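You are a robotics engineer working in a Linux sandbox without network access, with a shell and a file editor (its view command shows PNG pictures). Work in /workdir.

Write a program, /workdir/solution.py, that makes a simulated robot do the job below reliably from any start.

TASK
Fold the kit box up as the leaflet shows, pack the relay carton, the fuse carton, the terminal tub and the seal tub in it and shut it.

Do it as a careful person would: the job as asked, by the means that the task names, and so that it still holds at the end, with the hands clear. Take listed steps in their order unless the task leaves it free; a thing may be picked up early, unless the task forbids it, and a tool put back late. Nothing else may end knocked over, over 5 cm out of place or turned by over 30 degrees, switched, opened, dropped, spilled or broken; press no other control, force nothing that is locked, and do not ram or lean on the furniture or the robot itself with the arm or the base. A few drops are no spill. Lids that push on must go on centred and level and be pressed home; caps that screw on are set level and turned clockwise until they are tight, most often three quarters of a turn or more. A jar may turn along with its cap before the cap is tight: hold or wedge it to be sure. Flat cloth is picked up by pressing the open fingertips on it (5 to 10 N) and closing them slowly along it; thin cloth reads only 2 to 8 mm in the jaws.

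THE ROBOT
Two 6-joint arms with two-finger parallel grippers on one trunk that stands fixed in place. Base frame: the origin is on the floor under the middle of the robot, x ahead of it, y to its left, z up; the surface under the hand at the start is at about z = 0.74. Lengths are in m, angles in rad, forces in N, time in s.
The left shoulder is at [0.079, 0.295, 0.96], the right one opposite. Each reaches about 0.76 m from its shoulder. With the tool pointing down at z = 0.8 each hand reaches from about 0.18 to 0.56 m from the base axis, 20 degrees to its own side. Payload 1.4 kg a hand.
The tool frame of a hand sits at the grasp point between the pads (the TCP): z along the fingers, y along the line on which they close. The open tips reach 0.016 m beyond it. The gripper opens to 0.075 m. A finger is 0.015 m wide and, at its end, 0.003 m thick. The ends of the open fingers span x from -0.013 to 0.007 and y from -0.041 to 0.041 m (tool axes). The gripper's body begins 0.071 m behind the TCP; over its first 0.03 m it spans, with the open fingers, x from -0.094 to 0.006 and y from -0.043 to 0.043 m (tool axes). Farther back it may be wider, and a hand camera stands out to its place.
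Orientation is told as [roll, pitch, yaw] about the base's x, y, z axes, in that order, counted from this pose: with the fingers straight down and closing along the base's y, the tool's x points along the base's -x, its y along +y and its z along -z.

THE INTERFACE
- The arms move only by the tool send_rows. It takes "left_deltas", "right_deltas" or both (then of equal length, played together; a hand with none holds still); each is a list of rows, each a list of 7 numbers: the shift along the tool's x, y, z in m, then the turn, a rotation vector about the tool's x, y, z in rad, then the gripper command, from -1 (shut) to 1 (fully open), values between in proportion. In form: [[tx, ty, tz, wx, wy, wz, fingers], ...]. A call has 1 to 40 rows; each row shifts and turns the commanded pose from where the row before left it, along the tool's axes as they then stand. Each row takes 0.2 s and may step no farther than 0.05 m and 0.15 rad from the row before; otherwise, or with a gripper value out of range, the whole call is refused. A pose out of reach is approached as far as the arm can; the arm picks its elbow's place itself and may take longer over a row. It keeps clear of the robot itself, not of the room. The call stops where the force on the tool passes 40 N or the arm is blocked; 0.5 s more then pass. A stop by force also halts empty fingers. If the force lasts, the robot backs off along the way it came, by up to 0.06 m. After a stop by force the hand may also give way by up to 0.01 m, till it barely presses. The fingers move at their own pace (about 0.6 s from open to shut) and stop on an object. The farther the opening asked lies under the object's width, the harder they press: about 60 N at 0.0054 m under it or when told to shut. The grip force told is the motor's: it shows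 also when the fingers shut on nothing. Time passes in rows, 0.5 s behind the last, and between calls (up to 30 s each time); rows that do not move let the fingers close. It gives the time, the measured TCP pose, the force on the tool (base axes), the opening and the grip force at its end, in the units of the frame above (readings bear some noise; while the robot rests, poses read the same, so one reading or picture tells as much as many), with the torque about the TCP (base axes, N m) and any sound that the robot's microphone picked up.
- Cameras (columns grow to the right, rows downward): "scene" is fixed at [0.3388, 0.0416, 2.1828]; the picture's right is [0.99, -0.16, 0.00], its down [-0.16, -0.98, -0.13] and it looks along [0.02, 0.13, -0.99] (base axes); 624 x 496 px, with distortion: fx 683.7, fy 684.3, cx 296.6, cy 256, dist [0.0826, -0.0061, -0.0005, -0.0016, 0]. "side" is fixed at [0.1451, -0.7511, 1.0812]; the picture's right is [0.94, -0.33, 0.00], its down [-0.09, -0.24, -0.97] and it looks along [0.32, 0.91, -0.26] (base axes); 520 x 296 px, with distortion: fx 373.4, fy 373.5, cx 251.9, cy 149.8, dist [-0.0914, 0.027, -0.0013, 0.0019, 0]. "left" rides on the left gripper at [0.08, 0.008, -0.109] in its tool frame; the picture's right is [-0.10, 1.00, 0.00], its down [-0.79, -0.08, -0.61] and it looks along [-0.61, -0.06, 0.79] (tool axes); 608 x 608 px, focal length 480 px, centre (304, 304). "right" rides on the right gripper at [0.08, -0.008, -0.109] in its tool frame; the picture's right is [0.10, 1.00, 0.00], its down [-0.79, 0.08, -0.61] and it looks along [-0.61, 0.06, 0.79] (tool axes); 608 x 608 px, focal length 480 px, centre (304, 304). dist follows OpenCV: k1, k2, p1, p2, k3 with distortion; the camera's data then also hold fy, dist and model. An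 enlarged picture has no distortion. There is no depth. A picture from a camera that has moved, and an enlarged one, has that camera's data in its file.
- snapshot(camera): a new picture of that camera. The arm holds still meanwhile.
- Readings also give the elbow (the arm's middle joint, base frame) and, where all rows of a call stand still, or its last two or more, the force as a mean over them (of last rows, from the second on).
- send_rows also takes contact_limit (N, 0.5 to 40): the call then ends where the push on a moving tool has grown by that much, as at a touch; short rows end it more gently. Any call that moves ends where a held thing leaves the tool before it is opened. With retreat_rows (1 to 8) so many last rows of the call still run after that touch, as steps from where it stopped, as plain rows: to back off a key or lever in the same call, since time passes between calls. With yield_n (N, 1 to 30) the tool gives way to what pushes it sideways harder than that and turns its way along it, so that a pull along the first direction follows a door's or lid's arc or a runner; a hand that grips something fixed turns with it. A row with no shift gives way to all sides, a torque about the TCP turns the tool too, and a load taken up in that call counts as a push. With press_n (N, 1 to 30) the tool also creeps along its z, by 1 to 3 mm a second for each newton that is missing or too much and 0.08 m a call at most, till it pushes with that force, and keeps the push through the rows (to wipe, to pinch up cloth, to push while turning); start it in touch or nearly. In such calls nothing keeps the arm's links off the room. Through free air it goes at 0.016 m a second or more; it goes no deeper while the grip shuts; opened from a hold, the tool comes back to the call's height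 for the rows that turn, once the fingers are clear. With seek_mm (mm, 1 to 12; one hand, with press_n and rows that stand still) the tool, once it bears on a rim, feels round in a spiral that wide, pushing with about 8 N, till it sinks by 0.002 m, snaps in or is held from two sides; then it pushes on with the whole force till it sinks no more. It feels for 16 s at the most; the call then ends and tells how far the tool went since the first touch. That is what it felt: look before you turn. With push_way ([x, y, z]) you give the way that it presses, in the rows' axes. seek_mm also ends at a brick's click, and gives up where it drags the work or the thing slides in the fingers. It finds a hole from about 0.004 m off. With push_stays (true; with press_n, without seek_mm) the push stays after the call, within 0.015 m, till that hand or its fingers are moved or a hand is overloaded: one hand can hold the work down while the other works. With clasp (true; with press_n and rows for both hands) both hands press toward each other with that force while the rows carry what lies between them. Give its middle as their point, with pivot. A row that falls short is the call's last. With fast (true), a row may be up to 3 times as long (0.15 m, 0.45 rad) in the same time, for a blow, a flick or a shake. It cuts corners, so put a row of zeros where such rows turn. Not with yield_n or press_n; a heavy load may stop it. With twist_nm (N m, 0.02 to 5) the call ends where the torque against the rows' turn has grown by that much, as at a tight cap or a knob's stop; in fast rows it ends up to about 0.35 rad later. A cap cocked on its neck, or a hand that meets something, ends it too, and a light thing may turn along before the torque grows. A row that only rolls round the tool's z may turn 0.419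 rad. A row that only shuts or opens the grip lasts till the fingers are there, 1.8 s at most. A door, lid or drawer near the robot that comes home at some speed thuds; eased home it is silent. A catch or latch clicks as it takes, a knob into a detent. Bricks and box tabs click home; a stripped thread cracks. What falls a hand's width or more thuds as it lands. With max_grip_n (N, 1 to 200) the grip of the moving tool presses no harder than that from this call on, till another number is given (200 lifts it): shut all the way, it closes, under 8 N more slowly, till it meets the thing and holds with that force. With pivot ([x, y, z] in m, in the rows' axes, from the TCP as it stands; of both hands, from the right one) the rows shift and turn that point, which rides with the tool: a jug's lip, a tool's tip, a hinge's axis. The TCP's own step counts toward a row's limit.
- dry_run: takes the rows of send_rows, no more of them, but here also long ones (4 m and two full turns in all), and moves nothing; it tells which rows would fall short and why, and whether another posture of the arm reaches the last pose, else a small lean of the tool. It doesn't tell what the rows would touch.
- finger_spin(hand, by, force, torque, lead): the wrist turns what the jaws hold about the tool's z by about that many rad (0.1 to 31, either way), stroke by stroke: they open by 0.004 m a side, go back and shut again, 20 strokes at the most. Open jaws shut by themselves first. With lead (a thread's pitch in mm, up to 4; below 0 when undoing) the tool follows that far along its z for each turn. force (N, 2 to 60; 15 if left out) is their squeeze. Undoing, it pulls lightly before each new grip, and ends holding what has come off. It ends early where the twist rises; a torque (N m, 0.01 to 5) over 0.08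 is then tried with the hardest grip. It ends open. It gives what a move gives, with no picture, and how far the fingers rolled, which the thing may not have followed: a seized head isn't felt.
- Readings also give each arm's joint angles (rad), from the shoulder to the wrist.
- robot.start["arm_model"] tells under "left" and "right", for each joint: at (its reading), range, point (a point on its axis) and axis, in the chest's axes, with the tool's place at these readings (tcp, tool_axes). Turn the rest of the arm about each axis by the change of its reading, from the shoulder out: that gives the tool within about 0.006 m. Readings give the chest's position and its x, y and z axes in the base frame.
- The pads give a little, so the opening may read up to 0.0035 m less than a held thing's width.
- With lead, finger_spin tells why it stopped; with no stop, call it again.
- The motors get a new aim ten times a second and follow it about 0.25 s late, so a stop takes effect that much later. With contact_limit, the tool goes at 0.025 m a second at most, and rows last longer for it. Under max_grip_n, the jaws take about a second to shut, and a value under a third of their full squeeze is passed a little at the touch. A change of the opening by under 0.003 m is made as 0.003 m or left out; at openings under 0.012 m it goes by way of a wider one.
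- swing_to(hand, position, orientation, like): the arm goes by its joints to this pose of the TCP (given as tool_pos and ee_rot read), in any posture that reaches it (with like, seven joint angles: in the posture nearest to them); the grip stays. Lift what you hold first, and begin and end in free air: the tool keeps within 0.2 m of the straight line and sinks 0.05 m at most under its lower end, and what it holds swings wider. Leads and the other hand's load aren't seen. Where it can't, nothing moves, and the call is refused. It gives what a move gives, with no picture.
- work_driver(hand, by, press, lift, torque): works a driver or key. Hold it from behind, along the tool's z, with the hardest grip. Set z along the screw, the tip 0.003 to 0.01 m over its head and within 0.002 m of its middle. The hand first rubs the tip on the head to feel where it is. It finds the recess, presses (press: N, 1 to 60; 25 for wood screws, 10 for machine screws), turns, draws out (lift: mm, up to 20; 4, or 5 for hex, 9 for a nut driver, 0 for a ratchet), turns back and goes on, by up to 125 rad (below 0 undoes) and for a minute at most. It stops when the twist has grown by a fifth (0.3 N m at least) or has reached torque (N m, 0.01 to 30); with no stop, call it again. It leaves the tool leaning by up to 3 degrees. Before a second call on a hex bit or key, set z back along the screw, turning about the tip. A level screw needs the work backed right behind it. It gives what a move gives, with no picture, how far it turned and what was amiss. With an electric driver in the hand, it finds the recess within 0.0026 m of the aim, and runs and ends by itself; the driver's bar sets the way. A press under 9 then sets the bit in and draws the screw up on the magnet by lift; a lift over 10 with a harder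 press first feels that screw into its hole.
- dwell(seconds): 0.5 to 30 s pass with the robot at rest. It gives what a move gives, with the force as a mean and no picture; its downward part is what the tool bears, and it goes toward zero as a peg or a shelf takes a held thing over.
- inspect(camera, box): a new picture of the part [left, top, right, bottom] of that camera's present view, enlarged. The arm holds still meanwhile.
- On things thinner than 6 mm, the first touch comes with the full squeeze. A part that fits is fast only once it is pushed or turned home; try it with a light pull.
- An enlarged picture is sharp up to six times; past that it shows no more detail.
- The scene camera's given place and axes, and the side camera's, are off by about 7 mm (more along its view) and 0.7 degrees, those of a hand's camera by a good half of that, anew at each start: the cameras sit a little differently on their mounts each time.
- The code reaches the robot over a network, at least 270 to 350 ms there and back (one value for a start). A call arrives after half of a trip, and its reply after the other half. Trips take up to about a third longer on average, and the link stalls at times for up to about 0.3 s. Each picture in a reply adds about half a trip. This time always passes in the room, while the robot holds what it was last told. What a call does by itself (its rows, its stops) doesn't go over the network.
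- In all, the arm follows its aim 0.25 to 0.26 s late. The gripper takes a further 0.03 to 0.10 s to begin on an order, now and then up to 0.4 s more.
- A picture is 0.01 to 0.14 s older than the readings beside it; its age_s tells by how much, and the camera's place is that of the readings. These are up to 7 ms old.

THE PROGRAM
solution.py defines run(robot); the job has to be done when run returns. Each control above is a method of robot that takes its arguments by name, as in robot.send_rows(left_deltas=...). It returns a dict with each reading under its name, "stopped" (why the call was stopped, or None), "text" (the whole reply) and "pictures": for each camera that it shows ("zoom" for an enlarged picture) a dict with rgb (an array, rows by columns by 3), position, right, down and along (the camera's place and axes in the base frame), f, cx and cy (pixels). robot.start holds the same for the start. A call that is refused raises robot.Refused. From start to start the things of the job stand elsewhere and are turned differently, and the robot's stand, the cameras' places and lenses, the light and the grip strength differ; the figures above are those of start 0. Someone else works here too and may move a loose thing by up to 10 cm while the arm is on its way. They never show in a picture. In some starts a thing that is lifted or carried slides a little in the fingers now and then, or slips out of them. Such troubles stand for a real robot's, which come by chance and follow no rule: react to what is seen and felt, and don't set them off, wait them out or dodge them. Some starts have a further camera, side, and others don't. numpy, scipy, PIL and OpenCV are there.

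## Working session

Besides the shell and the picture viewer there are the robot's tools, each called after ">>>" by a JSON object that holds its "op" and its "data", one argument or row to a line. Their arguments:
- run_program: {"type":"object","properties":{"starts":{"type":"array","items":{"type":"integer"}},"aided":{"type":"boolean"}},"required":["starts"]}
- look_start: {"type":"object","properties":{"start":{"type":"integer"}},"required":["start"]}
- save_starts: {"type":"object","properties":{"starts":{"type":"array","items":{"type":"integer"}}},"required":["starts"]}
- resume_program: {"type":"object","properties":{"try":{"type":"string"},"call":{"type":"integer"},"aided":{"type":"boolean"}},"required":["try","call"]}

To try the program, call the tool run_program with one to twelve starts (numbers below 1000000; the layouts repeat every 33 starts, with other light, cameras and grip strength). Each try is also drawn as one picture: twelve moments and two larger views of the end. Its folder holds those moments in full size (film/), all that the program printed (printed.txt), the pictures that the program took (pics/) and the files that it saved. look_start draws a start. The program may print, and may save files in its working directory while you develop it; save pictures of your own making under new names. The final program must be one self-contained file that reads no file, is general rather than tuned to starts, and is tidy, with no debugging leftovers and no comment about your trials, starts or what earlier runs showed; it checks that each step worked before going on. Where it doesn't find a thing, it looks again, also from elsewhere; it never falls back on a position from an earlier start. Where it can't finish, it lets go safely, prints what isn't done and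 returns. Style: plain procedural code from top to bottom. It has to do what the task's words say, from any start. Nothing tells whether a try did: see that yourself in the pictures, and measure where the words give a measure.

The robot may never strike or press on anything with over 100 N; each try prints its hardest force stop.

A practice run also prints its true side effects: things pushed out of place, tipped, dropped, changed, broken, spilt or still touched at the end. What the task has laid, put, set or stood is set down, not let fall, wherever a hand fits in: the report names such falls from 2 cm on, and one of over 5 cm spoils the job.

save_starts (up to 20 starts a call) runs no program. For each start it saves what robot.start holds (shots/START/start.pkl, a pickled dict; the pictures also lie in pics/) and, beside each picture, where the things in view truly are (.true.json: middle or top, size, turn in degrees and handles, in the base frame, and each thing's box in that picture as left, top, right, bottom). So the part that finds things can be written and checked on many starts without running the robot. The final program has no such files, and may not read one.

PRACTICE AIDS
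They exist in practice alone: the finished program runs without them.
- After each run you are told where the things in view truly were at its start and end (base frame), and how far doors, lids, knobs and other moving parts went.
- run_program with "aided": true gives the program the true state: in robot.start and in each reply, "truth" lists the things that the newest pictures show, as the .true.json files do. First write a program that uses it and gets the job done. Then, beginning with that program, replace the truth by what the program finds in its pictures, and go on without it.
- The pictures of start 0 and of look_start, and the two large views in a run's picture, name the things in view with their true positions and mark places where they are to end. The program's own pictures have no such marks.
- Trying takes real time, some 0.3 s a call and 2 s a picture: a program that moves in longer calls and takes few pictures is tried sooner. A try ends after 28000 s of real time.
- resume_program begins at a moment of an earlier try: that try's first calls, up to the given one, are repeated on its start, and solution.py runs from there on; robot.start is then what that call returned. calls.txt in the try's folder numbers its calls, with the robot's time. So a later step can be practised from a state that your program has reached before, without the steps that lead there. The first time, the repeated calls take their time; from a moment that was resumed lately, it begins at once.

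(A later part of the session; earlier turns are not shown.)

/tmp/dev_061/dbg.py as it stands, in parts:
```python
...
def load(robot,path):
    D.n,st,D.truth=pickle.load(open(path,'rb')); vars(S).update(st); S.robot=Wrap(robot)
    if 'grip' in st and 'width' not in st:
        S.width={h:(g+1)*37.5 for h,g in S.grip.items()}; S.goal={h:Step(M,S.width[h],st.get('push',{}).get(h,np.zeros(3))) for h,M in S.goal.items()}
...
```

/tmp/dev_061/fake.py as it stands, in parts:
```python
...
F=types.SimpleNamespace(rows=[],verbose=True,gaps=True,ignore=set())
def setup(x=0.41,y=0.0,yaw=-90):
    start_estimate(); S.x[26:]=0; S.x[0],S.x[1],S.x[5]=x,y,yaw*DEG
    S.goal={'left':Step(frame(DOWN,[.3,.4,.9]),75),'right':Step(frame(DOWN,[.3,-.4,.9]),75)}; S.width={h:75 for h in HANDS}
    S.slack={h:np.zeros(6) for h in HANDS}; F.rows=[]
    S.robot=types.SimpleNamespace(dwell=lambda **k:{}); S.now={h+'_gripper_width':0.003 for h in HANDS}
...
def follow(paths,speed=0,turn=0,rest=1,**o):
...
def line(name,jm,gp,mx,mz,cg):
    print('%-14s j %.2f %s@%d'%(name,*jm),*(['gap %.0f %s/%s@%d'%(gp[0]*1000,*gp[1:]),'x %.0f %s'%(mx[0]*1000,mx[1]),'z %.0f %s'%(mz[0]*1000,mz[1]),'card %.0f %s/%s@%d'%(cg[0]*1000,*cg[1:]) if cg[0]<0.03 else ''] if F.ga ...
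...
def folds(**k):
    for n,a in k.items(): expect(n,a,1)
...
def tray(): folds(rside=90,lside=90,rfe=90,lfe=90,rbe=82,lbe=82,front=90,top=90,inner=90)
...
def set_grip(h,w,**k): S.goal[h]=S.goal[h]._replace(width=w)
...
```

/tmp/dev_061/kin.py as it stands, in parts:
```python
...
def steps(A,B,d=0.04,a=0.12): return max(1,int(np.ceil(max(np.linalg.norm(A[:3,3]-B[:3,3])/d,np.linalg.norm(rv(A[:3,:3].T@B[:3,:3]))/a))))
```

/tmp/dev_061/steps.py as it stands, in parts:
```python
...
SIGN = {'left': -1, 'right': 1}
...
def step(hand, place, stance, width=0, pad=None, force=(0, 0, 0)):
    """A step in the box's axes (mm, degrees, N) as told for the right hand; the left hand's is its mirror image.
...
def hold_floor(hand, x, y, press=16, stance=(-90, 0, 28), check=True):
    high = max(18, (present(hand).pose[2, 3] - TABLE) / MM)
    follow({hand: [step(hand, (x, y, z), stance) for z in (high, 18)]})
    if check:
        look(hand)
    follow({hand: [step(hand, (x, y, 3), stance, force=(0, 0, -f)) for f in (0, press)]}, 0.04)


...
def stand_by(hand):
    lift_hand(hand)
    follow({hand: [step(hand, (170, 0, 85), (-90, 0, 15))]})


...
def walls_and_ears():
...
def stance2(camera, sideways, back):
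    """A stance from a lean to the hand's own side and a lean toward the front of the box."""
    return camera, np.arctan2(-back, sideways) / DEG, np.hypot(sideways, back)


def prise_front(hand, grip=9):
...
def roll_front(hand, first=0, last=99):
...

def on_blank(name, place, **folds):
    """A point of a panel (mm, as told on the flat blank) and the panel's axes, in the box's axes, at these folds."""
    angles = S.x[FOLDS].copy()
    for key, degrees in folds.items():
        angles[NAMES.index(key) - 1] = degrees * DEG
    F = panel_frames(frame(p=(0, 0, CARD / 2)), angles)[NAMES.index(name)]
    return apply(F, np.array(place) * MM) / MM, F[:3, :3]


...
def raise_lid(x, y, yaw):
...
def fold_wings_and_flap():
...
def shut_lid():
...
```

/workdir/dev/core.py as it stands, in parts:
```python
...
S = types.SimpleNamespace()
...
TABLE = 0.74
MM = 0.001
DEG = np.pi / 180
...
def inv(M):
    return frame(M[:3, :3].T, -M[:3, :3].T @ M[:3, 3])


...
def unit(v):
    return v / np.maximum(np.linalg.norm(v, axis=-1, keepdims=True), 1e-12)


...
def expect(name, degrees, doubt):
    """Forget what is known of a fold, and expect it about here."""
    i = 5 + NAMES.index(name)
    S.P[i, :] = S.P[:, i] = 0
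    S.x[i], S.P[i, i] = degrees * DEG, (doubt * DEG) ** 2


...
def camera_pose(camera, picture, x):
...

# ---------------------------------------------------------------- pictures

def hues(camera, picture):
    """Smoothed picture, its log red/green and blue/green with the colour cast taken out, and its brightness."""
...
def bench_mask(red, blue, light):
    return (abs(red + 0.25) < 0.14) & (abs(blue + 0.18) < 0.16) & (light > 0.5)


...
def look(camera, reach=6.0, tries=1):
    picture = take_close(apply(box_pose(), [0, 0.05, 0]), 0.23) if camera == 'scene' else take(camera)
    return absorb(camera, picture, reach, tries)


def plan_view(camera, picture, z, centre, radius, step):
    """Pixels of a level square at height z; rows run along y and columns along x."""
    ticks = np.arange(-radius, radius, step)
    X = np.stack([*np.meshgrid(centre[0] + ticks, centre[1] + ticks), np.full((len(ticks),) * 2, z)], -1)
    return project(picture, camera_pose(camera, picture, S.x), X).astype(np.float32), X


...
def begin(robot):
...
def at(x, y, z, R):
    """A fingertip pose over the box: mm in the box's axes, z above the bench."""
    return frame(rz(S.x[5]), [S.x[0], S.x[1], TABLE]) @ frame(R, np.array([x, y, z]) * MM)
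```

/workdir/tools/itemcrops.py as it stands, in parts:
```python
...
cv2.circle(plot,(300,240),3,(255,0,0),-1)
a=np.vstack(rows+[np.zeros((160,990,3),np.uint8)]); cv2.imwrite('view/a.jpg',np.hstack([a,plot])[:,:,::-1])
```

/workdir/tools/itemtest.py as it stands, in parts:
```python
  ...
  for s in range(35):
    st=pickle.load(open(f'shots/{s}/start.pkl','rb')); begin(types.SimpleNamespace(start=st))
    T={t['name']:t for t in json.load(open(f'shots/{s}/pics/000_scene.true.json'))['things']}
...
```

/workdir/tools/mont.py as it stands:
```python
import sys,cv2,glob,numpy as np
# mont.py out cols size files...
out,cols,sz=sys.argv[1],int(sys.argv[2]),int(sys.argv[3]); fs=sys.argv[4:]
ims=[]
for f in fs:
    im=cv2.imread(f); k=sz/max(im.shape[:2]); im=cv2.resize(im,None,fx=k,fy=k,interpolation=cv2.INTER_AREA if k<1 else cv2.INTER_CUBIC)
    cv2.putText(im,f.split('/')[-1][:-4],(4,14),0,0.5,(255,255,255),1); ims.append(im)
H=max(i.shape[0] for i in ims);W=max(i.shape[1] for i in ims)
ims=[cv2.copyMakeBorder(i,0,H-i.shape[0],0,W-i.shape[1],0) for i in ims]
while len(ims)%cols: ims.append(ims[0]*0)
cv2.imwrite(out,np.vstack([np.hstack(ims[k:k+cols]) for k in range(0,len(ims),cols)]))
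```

```bash
cd /workdir && python3 - <<'E'
p='/workdir/dev/steps.py'; s=open(p).read()
s=s.replace('''def on_blank(name''','''def lock_front(hand):
    """Squeeze the inner wall down against the front wall and press the top until the tabs click."""
    def about(z, back, width=0):
        return step(hand, (27, -60 - (z > 20) * 3, z), stance2(0, 30, back), width)

    def on_top(z, push=0):
        return step(hand, (20, -61, z), stance2(-80, 12, 5), force=(0, 0, -push))
    set_grip(hand, 0)
    for back in (3, 6, 9, 12):
        follow({hand: [about(17, back)]}, 0.03, 0.2, rest=2)
        if S.now[hand + '_gripper_width'] < 0.013:
            break
    follow({hand: [about(17, 0)]}, 0.03, 0.2)
    set_grip(hand, 30)
    follow({hand: [about(70, 0, 30), on_top(70), on_top(58)]})
    expect('front', 90, 1)
    expect('top', 76, 5)
    expect('inner', 103, 5)
    look(hand)
    follow({hand: [on_top(46), on_top(46, 12)]}, 0.03, rest=2)
    follow({hand: [on_top(47), on_top(70)]})


def on_blank(name''',1)
open(p,'w').write(s)
E
cat >> dev/fake.py <<'E'
steps.reached=lambda h:(inv(at(0,0,0,np.eye(3)))@S.goal[h].pose)[:3,3]/MM*[SIGN[h],1,1]
def ph_sides(): walls_and_ears()
def ph_front():
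    folds(rside=87,lside=87,rfe=88,lfe=88,rbe=88,lbe=88); stand_by('right'); stand_by('left'); F.rows=[]
    hold_floor('left',33,14,18,stance2(-45,33,-6)); prise_front('right'); roll_front('right'); lock_front('right')
def ph_raise(): tray(); stand_by('right'); stand_by('left'); F.rows=[]; raise_lid(S.x[0],S.x[1],S.x[5]/DEG)
def ph_wings():
    tray(); folds(back=48,lid=20); S.goal['left']=step('left',(32,-12,3),stance2(20,26,14)); S.goal['right']=step('right',(170,100,100),stance2(-90,52,12)); fold_wings_and_flap()
def ph_shut():
    tray(); folds(back=43,lid=18,rwing=92,lwing=92,flap=70); stand_by('right'); stand_by('left'); F.rows=[]; shut_lid()
PH=dict(sides=ph_sides,front=ph_front,rais=ph_raise,wings=ph_wings,shut=ph_shut)
E
cat > tools/posemap.py <<'E'
import sys; sys.path.insert(0,'/workdir/dev')
from fake import *
F.verbose=False; F.gaps=False
for ph in sys.argv[1].split(','):
  print(ph)
  for yaw in (-80,-90,-100):
    for y in (0,-0.06,-0.12):
        row=[]
        for x in (0.36,0.39,0.42,0.45,0.48):
            setup(x,y,yaw); PH[ph](); m=min((r[1][0],r[1][1],r[0]) for r in F.rows); row.append('%5.2f %s %-7s'%(m[0],m[1],m[2][:7]))
        print(yaw,'%5.2f'%y,*row)
E
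time python3 tools/posemap.py sides,front,rais,wings,shut
```

```text
sides
-80  0.00  0.15 r6 turn_ea  0.08 r6 turn_ea  0.03 r6 turn_ea -0.01 r6 turn_ea -0.48 r3 turn_ea
-80 -0.06 -0.08 r6 turn_ea -0.13 r6 turn_ea -0.17 r6 turn_ea -0.20 r6 turn_ea -0.37 r3 turn_ea
-80 -0.12 -0.36 r6 turn_ea -0.38 r6 turn_ea -0.39 r6 turn_ea -0.40 r6 turn_ea -0.63 l3 push_si
-90  0.00  0.45 l6 turn_ea  0.37 r6 turn_ea  0.31 l6 turn_ea  0.26 r6 turn_ea  0.02 l3 turn_ea
-90 -0.06  0.23 r6 turn_ea  0.17 r6 turn_ea  0.12 r6 turn_ea  0.07 r6 turn_ea -0.43 l3 turn_ea
-90 -0.12 -0.06 r6 turn_ea -0.09 r6 turn_ea -0.30 l3 push_si -0.53 l3 push_si -0.76 l3 push_si
-100  0.00  0.15 l6 turn_ea  0.08 l6 turn_ea  0.03 l6 turn_ea -0.01 l6 turn_ea -0.48 l3 turn_ea
-100 -0.06  0.32 l6 turn_ea  0.25 l6 turn_ea  0.14 l3 turn_ea -0.41 l3 turn_ea -0.68 l3 turn_ea
-100 -0.12  0.28 r6 turn_ea -0.06 l3 push_si -0.46 l3 turn_ea -0.70 l3 turn_ea -0.95 l3 turn_ea
front
-80  0.00  0.39 r3 roll_fr  0.44 r3 roll_fr  0.49 r3 roll_fr  0.56 r3 roll_fr  0.55 l3 hold_fl
-80 -0.06  0.16 r3 roll_fr  0.22 r3 roll_fr  0.29 r3 roll_fr  0.37 r3 roll_fr  0.32 l3 hold_fl
-80 -0.12 -0.05 r3 roll_fr  0.03 r3 roll_fr  0.12 r3 roll_fr  0.22 r3 roll_fr -0.30 l3 hold_fl
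-90  0.00  0.41 r3 prise_f  0.48 r3 prise_f  0.56 r3 prise_f  0.54 l4 hold_fl  0.19 l3 hold_fl
-90 -0.06  0.26 r3 prise_f  0.34 r3 prise_f  0.41 r3 roll_fr  0.30 l3 hold_fl -0.33 l3 hold_fl
-90 -0.12  0.09 r3 roll_fr  0.13 r3 roll_fr  0.20 r3 roll_fr -0.33 l3 hold_fl -0.58 l3 hold_fl
-100  0.00  0.49 r3 prise_f  0.54 r3 prise_f  0.45 l4 hold_fl  0.19 l3 hold_fl -0.41 l3 hold_fl
-100 -0.06  0.30 r3 prise_f  0.36 r3 prise_f  0.27 l3 hold_fl -0.34 l3 hold_fl -0.61 l3 hold_fl
-100 -0.12  0.17 r3 prise_f  0.21 l3 hold_fl -0.36 l3 hold_fl -0.61 l3 hold_fl -0.87 l3 hold_fl
rais
-80  0.00  0.29 r3 raise_l -0.36 r3 raise_l -0.67 r3 raise_l -0.97 r3 raise_l -1.27 r3 raise_l
-80 -0.06  0.14 r3 raise_l -0.45 r3 raise_l -0.75 r3 raise_l -1.04 r3 raise_l -1.34 r3 raise_l
-80 -0.12 -0.31 r3 raise_l -0.60 r3 raise_l -0.89 r3 raise_l -1.18 r3 raise_l -1.47 r3 raise_l
-90  0.00  0.63 r5 raise_l  0.62 r3 raise_l  0.28 r3 raise_l -0.37 r3 raise_l -0.67 r3 raise_l
-90 -0.06  0.59 r5 raise_l  0.49 r3 raise_l  0.05 r3 raise_l -0.48 r3 raise_l -0.78 r3 raise_l
-90 -0.12  0.49 l4 raise_l  0.23 r3 raise_l -0.38 r3 raise_l -0.67 r3 raise_l -0.95 r3 raise_l
-100  0.00  0.60 r3 raise_l  0.63 l4 raise_l  0.55 l4 raise_l  0.44 l4 raise_l  0.10 l3 raise_l
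-100 -0.06  0.60 l4 raise_l  0.52 l4 raise_l  0.42 l4 raise_l  0.03 l3 raise_l -0.45 l3 raise_l
-100 -0.12  0.45 l4 raise_l  0.24 l3 raise_l -0.31 l3 raise_l -0.54 l3 raise_l -0.77 l3 raise_l
wings
-80  0.00  0.06 r4 hand_ov -0.35 r3 hand_ov -0.62 r3 hand_ov -0.89 r3 hand_ov -1.16 r3 hand_ov
-80 -0.06 -0.10 r4 fold_wi -0.32 r4 hand_ov -0.66 r4 fold_wi -0.94 r4 fold_wi -1.23 r4 fold_wi
-80 -0.12 -0.36 r4 fold_wi -0.70 r4 fold_wi -0.97 r4 fold_wi -1.24 r4 fold_wi -1.51 r4 fold_wi
-90  0.00  0.36 r4 hand_ov  0.23 r4 hand_ov -0.17 r3 hand_ov -0.51 r3 hand_ov -0.79 r3 hand_ov
-90 -0.06  0.20 r6 fold_wi  0.15 r4 hand_ov -0.05 r4 hand_ov -0.47 r3 hand_ov -0.74 r3 hand_ov
-90 -0.12 -0.08 r6 fold_wi -0.10 r4 fold_wi -0.23 r4 fold_wi -0.57 r4 fold_wi -0.82 r4 fold_wi
-100  0.00  0.18 l4 hand_ov -0.01 l4 hand_ov -0.42 l3 hand_ov -0.71 l3 hand_ov -1.00 l3 hand_ov
-100 -0.06  0.22 r4 fold_fl  0.13 l3 hand_ov -0.44 l3 hand_ov -0.73 l3 hand_ov -1.02 l3 hand_ov
-100 -0.12  0.12 r6 fold_wi -0.14 l3 hand_ov -0.52 l3 hand_ov -0.81 l3 hand_ov -1.09 l3 hand_ov
shut
-80  0.00  0.45 r3 shut_li -0.11 r3 shut_li -0.54 r3 shut_li -0.84 r3 shut_li -1.14 r3 shut_li
-80 -0.06  0.34 r3 shut_li -0.33 r3 shut_li -0.62 r3 shut_li -0.92 r3 shut_li -1.22 r3 shut_li
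-80 -0.12  0.05 r3 shut_li -0.48 r3 shut_li -0.77 r3 shut_li -1.06 r3 shut_li -1.35 r3 shut_li
-90  0.00  0.65 r5 shut_li  0.60 l4 shut_li  0.44 r3 shut_li -0.15 r3 shut_li -0.54 r3 shut_li
-90 -0.06  0.58 l4 shut_li  0.52 l4 shut_li  0.29 r3 shut_li -0.36 r3 shut_li -0.65 r3 shut_li
-90 -0.12  0.45 l4 shut_li  0.36 l4 shut_li -0.26 r3 shut_li -0.54 r3 shut_li -0.83 r3 shut_li
-100  0.00  0.61 l4 shut_li  0.56 l4 shut_li  0.50 l4 shut_li  0.42 l4 shut_li  0.25 r3 shut_li
-100 -0.06  0.54 l4 shut_li  0.48 l4 shut_li  0.40 l4 shut_li  0.30 l4 shut_li  0.05 l3 shut_li
-100 -0.12  0.42 l4 shut_li  0.33 l4 shut_li  0.11 l3 shut_li -0.36 l3 shut_li -0.57 l3 shut_li
real	0m10.076s
user	0m10.163s
sys	0m0.044s
```

```bash
cd /workdir && cat > dev/survey.py <<'E'
import core
from core import *


def survey(picture):
    """Find the bench's front edge and the foot of the leaflet's stand."""
    step = 0.005
    _, red, blue, light = hues('scene', picture)
    u, X = plan_view('scene', picture, TABLE, (0.45, 0), 0.7, step)

    def plan(mask):
        return cv2.remap(mask.astype(np.float32), u, None, cv2.INTER_LINEAR) > 0.5
    bench = plan(bench_mask(red, blue, light) & (light > 0.65))
    middle = abs(X[:, 0, 1]) < 0.5
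    share = bench[middle].mean(0)
    rise = np.convolve(np.minimum(share, 0.6 * share.max()), [1] * 8 + [-1] * 8, 'same') * (X[0, :, 0] < 0.45)
    S.edge = X[0, rise.argmax(), 0] - step / 2
    pale = plan((abs(red - 0.05) < 0.14) & (blue > -0.25) & (light > 1.0)) & (X[..., 0] > 0.45) & (abs(X[..., 1]) < 0.6)
    pale = cv2.morphologyEx(pale.astype(np.uint8), cv2.MORPH_CLOSE, np.ones((5, 5)))
    _, labels, stats, _ = cv2.connectedComponentsWithStats(cv2.morphologyEx(pale, cv2.MORPH_OPEN, np.ones((3, 3))))
    board = labels == 1 + stats[1:, cv2.CC_STAT_AREA].argmax()
    foot = np.array([X[row, board[row].argmax()] for row in np.nonzero(board.any(1))[0]])
    S.board = board, X
    S.foot = foot
E
cat > tools/surveytest.py <<'E'
import sys; sys.path.insert(0,'/workdir/dev')
from survey import *
import pickle,json
tiles=[]
for s in range(33):
    st=pickle.load(open(f'shots/{s}/start.pkl','rb')); begin(types.SimpleNamespace(start=st)); p=st['pictures']['scene']; survey(p)
    u,X=plan_view('scene',p,TABLE,(0.55,0.15),0.5,0.004); im=cv2.remap(p['rgb'][:,:,::-1],u,None,cv2.INTER_LINEAR)
    px=lambda x,y:(int((x-0.05)/.004),int((y+0.35)/.004))
    cv2.line(im,px(S.edge,-.35),px(S.edge,.65),(0,0,255))
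    for f in S.foot: cv2.circle(im,px(*f[:2]),1,(255,0,0))
    k=np.hypot(S.foot[:,0]-.4,S.foot[:,1]+.2).argmin()
    im=im.transpose(1,0,2)[::-1,::-1].copy(); cv2.putText(im,'%d e%.0f (%.0f %.0f)'%(s,S.edge*1000,*S.foot[k,:2]*1000),(2,245),0,.5,(0,255,255)); tiles.append(im)
    print('%d: e%.0f (%.0f %.0f)'%(s,S.edge*1000,*S.foot[k,:2]*1000),end='; ')
tiles+=[tiles[0]*0]*2
cv2.imwrite('view/a.jpg',np.vstack([np.hstack(tiles[i:i+7]) for i in range(0,35,7)]))
E
python3 tools/surveytest.py
```

```text
0: e253 (675 125); 1: e213 (590 20); 2: e318 (710 165); 3: e208 (655 145); 4: e258 (570 30); 5: e258 (650 -10); 6: e248 (665 125); 7: e238 (560 190); 8: e288 (630 90); 9: e253 (615 10); 10: e258 (700 100); 11: e183 (575 50); 12: e258 (710 70); 13: e258 (725 50); 14: e203 (450 -10); 15: e148 (550 45); 16: e278 (620 40); 17: e288 (735 -35); 18: e313 (750 110); 19: e258 (590 190); 20: e238 (660 185); 21: e208 (575 0); 22: e173 (615 -35); 23: e223 (695 135); 24: e243 (630 195); 25: e293 (685 155); 26: e358 (705 35); 27: e218 (650 -45); 28: e198 (595 5); 29: e318 (650 155); 30: e193 (540 40); 31: e313 (725 15); 32: e253 (700 -40); 
```

View /workdir/view/a.jpg

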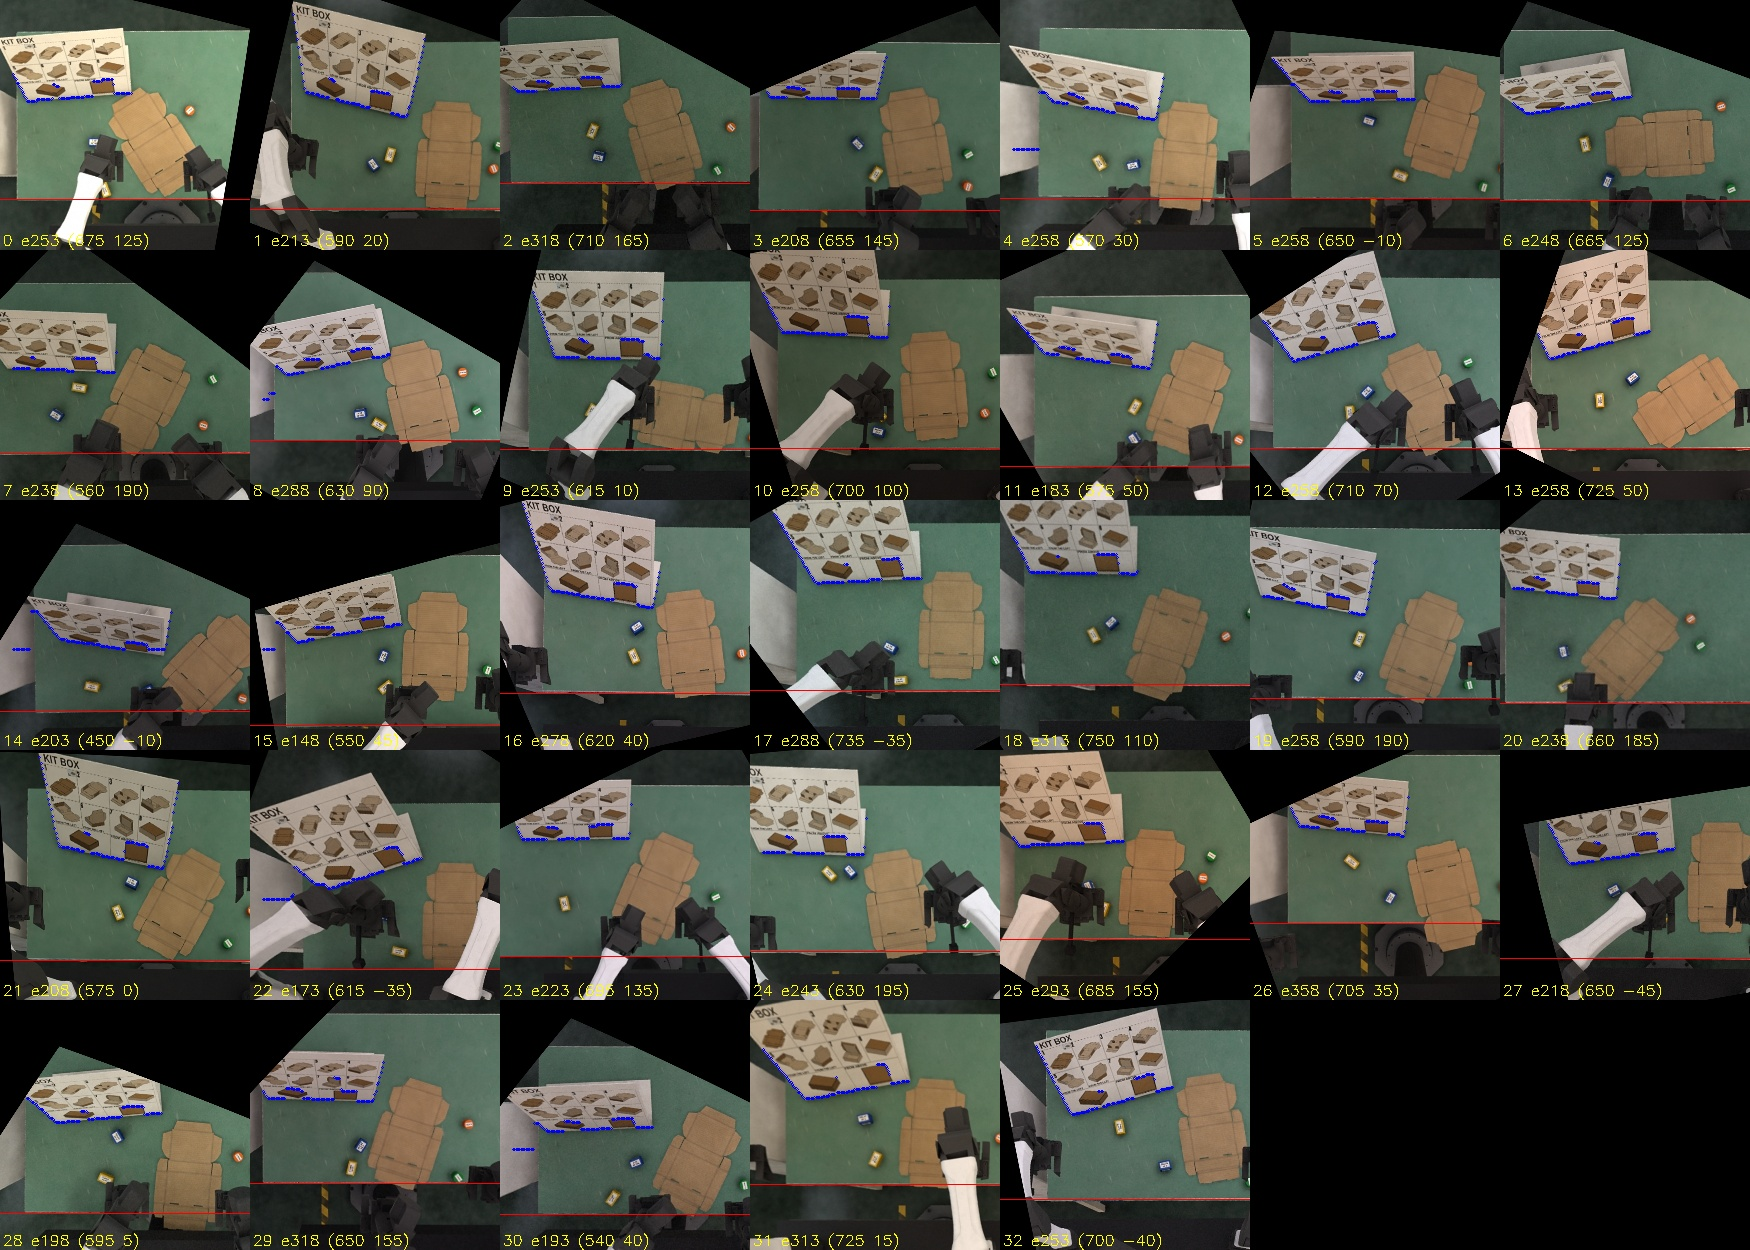

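```bash
cd /workdir && cat > /tmp/lean.py <<'E'
import sys; sys.path.insert(0,'/workdir/dev')
from survey import *
import pickle
from scipy.optimize import least_squares
for s in (1,21,9,16,19,32,28,30,15,4,11,14,5):
    st=pickle.load(open(f'shots/{s}/start.pkl','rb')); begin(types.SimpleNamespace(start=st)); p=st['pictures']['scene']; survey(p)
    board,X=S.board; k=board&(X[...,1]<0.62); P=X[k][:,:2].astype(np.float32); hull=cv2.convexHull(P)
    for eps in np.arange(0.004,0.08,0.002):
        q=cv2.approxPolyDP(hull,eps,True)[:,0]
        if len(q)<=4: break
    eye=camera_pose('scene',p,S.x)[:3,3]
    if len(q)<4: continue
    q=q[np.argsort(q[:,1])]; r=q[:2][np.argsort(q[:2,0])]; l=q[2:][np.argsort(q[2:,0])]
    a=unit(l[0]-r[0]); n=np.array([a[1],-a[0]])
    print(s,'eye',eye.round(2),'w %.3f'%np.linalg.norm(l[0]-r[0]),end=' ')
    for L in (0.28,):
        def f(v):
            T=np.r_[r[0]+n*v[1]*np.sin(v[0]),TABLE+v[1]*np.cos(v[0])]; G=eye+(T-eye)*(TABLE-eye[2])/(T[2]-eye[2]); return (G[:2]-r[1])@n
        print('lean(L=.28) %.0f'%(least_squares(lambda t:f([t[0],L]),[.3]).x[0]/DEG),end=' ')
    wt=(l[1]-r[1])@a; print('h from width %.3f'%((eye[2]-TABLE)*(1-np.linalg.norm(l[0]-r[0])/wt)),l[1].round(2))
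E
python3 /tmp/lean.py; python3 tools/mont.py view/a.jpg 3 520 $(ls shots/{14,30,4,1,21,15,28,11}/pics/000_side.png 2>/dev/null | head -6)
```

```text
1 eye [0.15 0.12 1.79] w 0.415 lean(L=.28) 35 h from width 0.242 [1.04 0.48]
21 eye [0.13 0.06 1.75] w 0.420 lean(L=.28) 46 h from width 0.260 [1.04 0.49]
9 eye [0.13 0.06 1.82] w 0.415 lean(L=.28) 38 h from width 0.193 [0.96 0.5 ]
16 eye [ 0.13 -0.03  1.8 ] w 0.405 lean(L=.28) 41 h from width 0.242 [1.04 0.56]
19 eye [0.42 0.21 1.83] w 0.412 lean(L=.28) 35 h from width 0.110 [0.92 0.6 ]
32 eye [ 0.04 -0.13  2.23] w 0.415 lean(L=.28) 37 h from width 0.259 [0.88 0.5 ]
28 eye [ 0.67 -0.07  1.76] w 0.421 lean(L=.28) 36 h from width -0.119 [0.67 0.54]
30 eye [ 0.61 -0.14  1.79] w 0.562 lean(L=.28) 34 h from width -0.046 [0.7  0.59]
15 eye [0.53 0.01 1.9 ] w 0.559 lean(L=.28) 32 h from width -0.091 [0.62 0.58]
4 eye [ 0.57 -0.2   1.8 ] w 0.578 lean(L=.28) 25 h from width -0.023 [0.86 0.6 ]
11 eye [ 0.65 -0.32  2.14] w 0.424 lean(L=.28) 41 h from width 0.369 [0.81 0.6 ]
14 eye [ 0.56 -0.11  1.76] w 0.605 lean(L=.28) 33 h from width -0.063 [0.66 0.54]
5 eye [ 0.71 -0.03  1.8 ] w 0.420 lean(L=.28) 35 h from width 0.264 [0.82 0.56]
```

View /workdir/view/a.jpg

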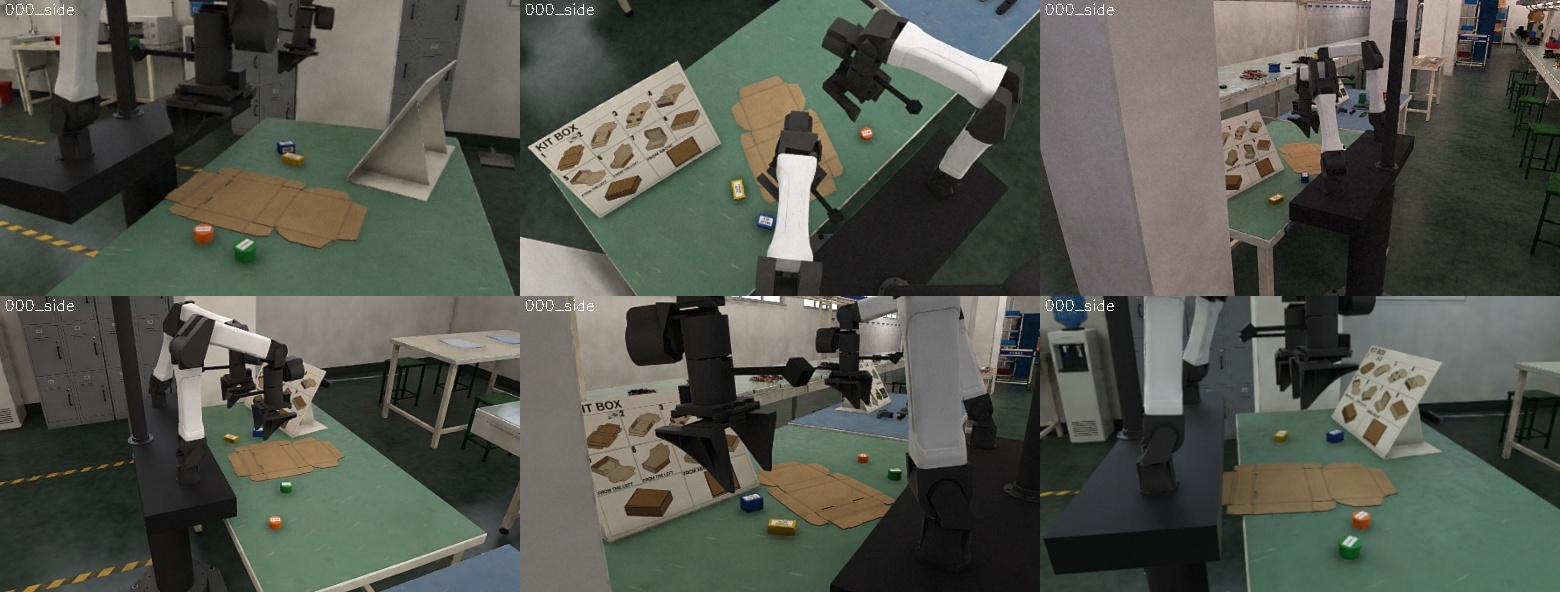

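```bash
cd /workdir; ls; wc -l dev/*.py tools/*
```

```text
dev
pics
runs
shots
solution.py
start0
tools
view
    83 dev/box.py
    29 dev/clash.py
   735 dev/core.py
   101 dev/dbg.py
    23 dev/exp.py
    76 dev/fake.py
   215 dev/items.py
    48 dev/kin.py
   388 dev/steps.py
    24 dev/survey.py
    31 tools/col.py
    15 tools/flapsearch.py
    20 tools/fric.py
     9 tools/fric2.py
    25 tools/geo.py
    34 tools/hid.py
    30 tools/holder.py
     9 tools/holdsearch.py
    19 tools/itemcrops.py
    19 tools/itemtest.py
    19 tools/kfit.py
    15 tools/kinfit.py
     2 tools/last.sh
    21 tools/meet.py
    11 tools/mont.py
    22 tools/plans.py
    46 tools/pnp.py
    11 tools/posemap.py
    20 tools/probes.py
    19 tools/prof.py
    15 tools/rect.py
    17 tools/refit.py
     5 tools/reh.py
    18 tools/sheet.py
    15 tools/surveytest.py
    20 tools/tips.py
    10 tools/wing150.py
    16 tools/wingsearch.py
  2235 total
```

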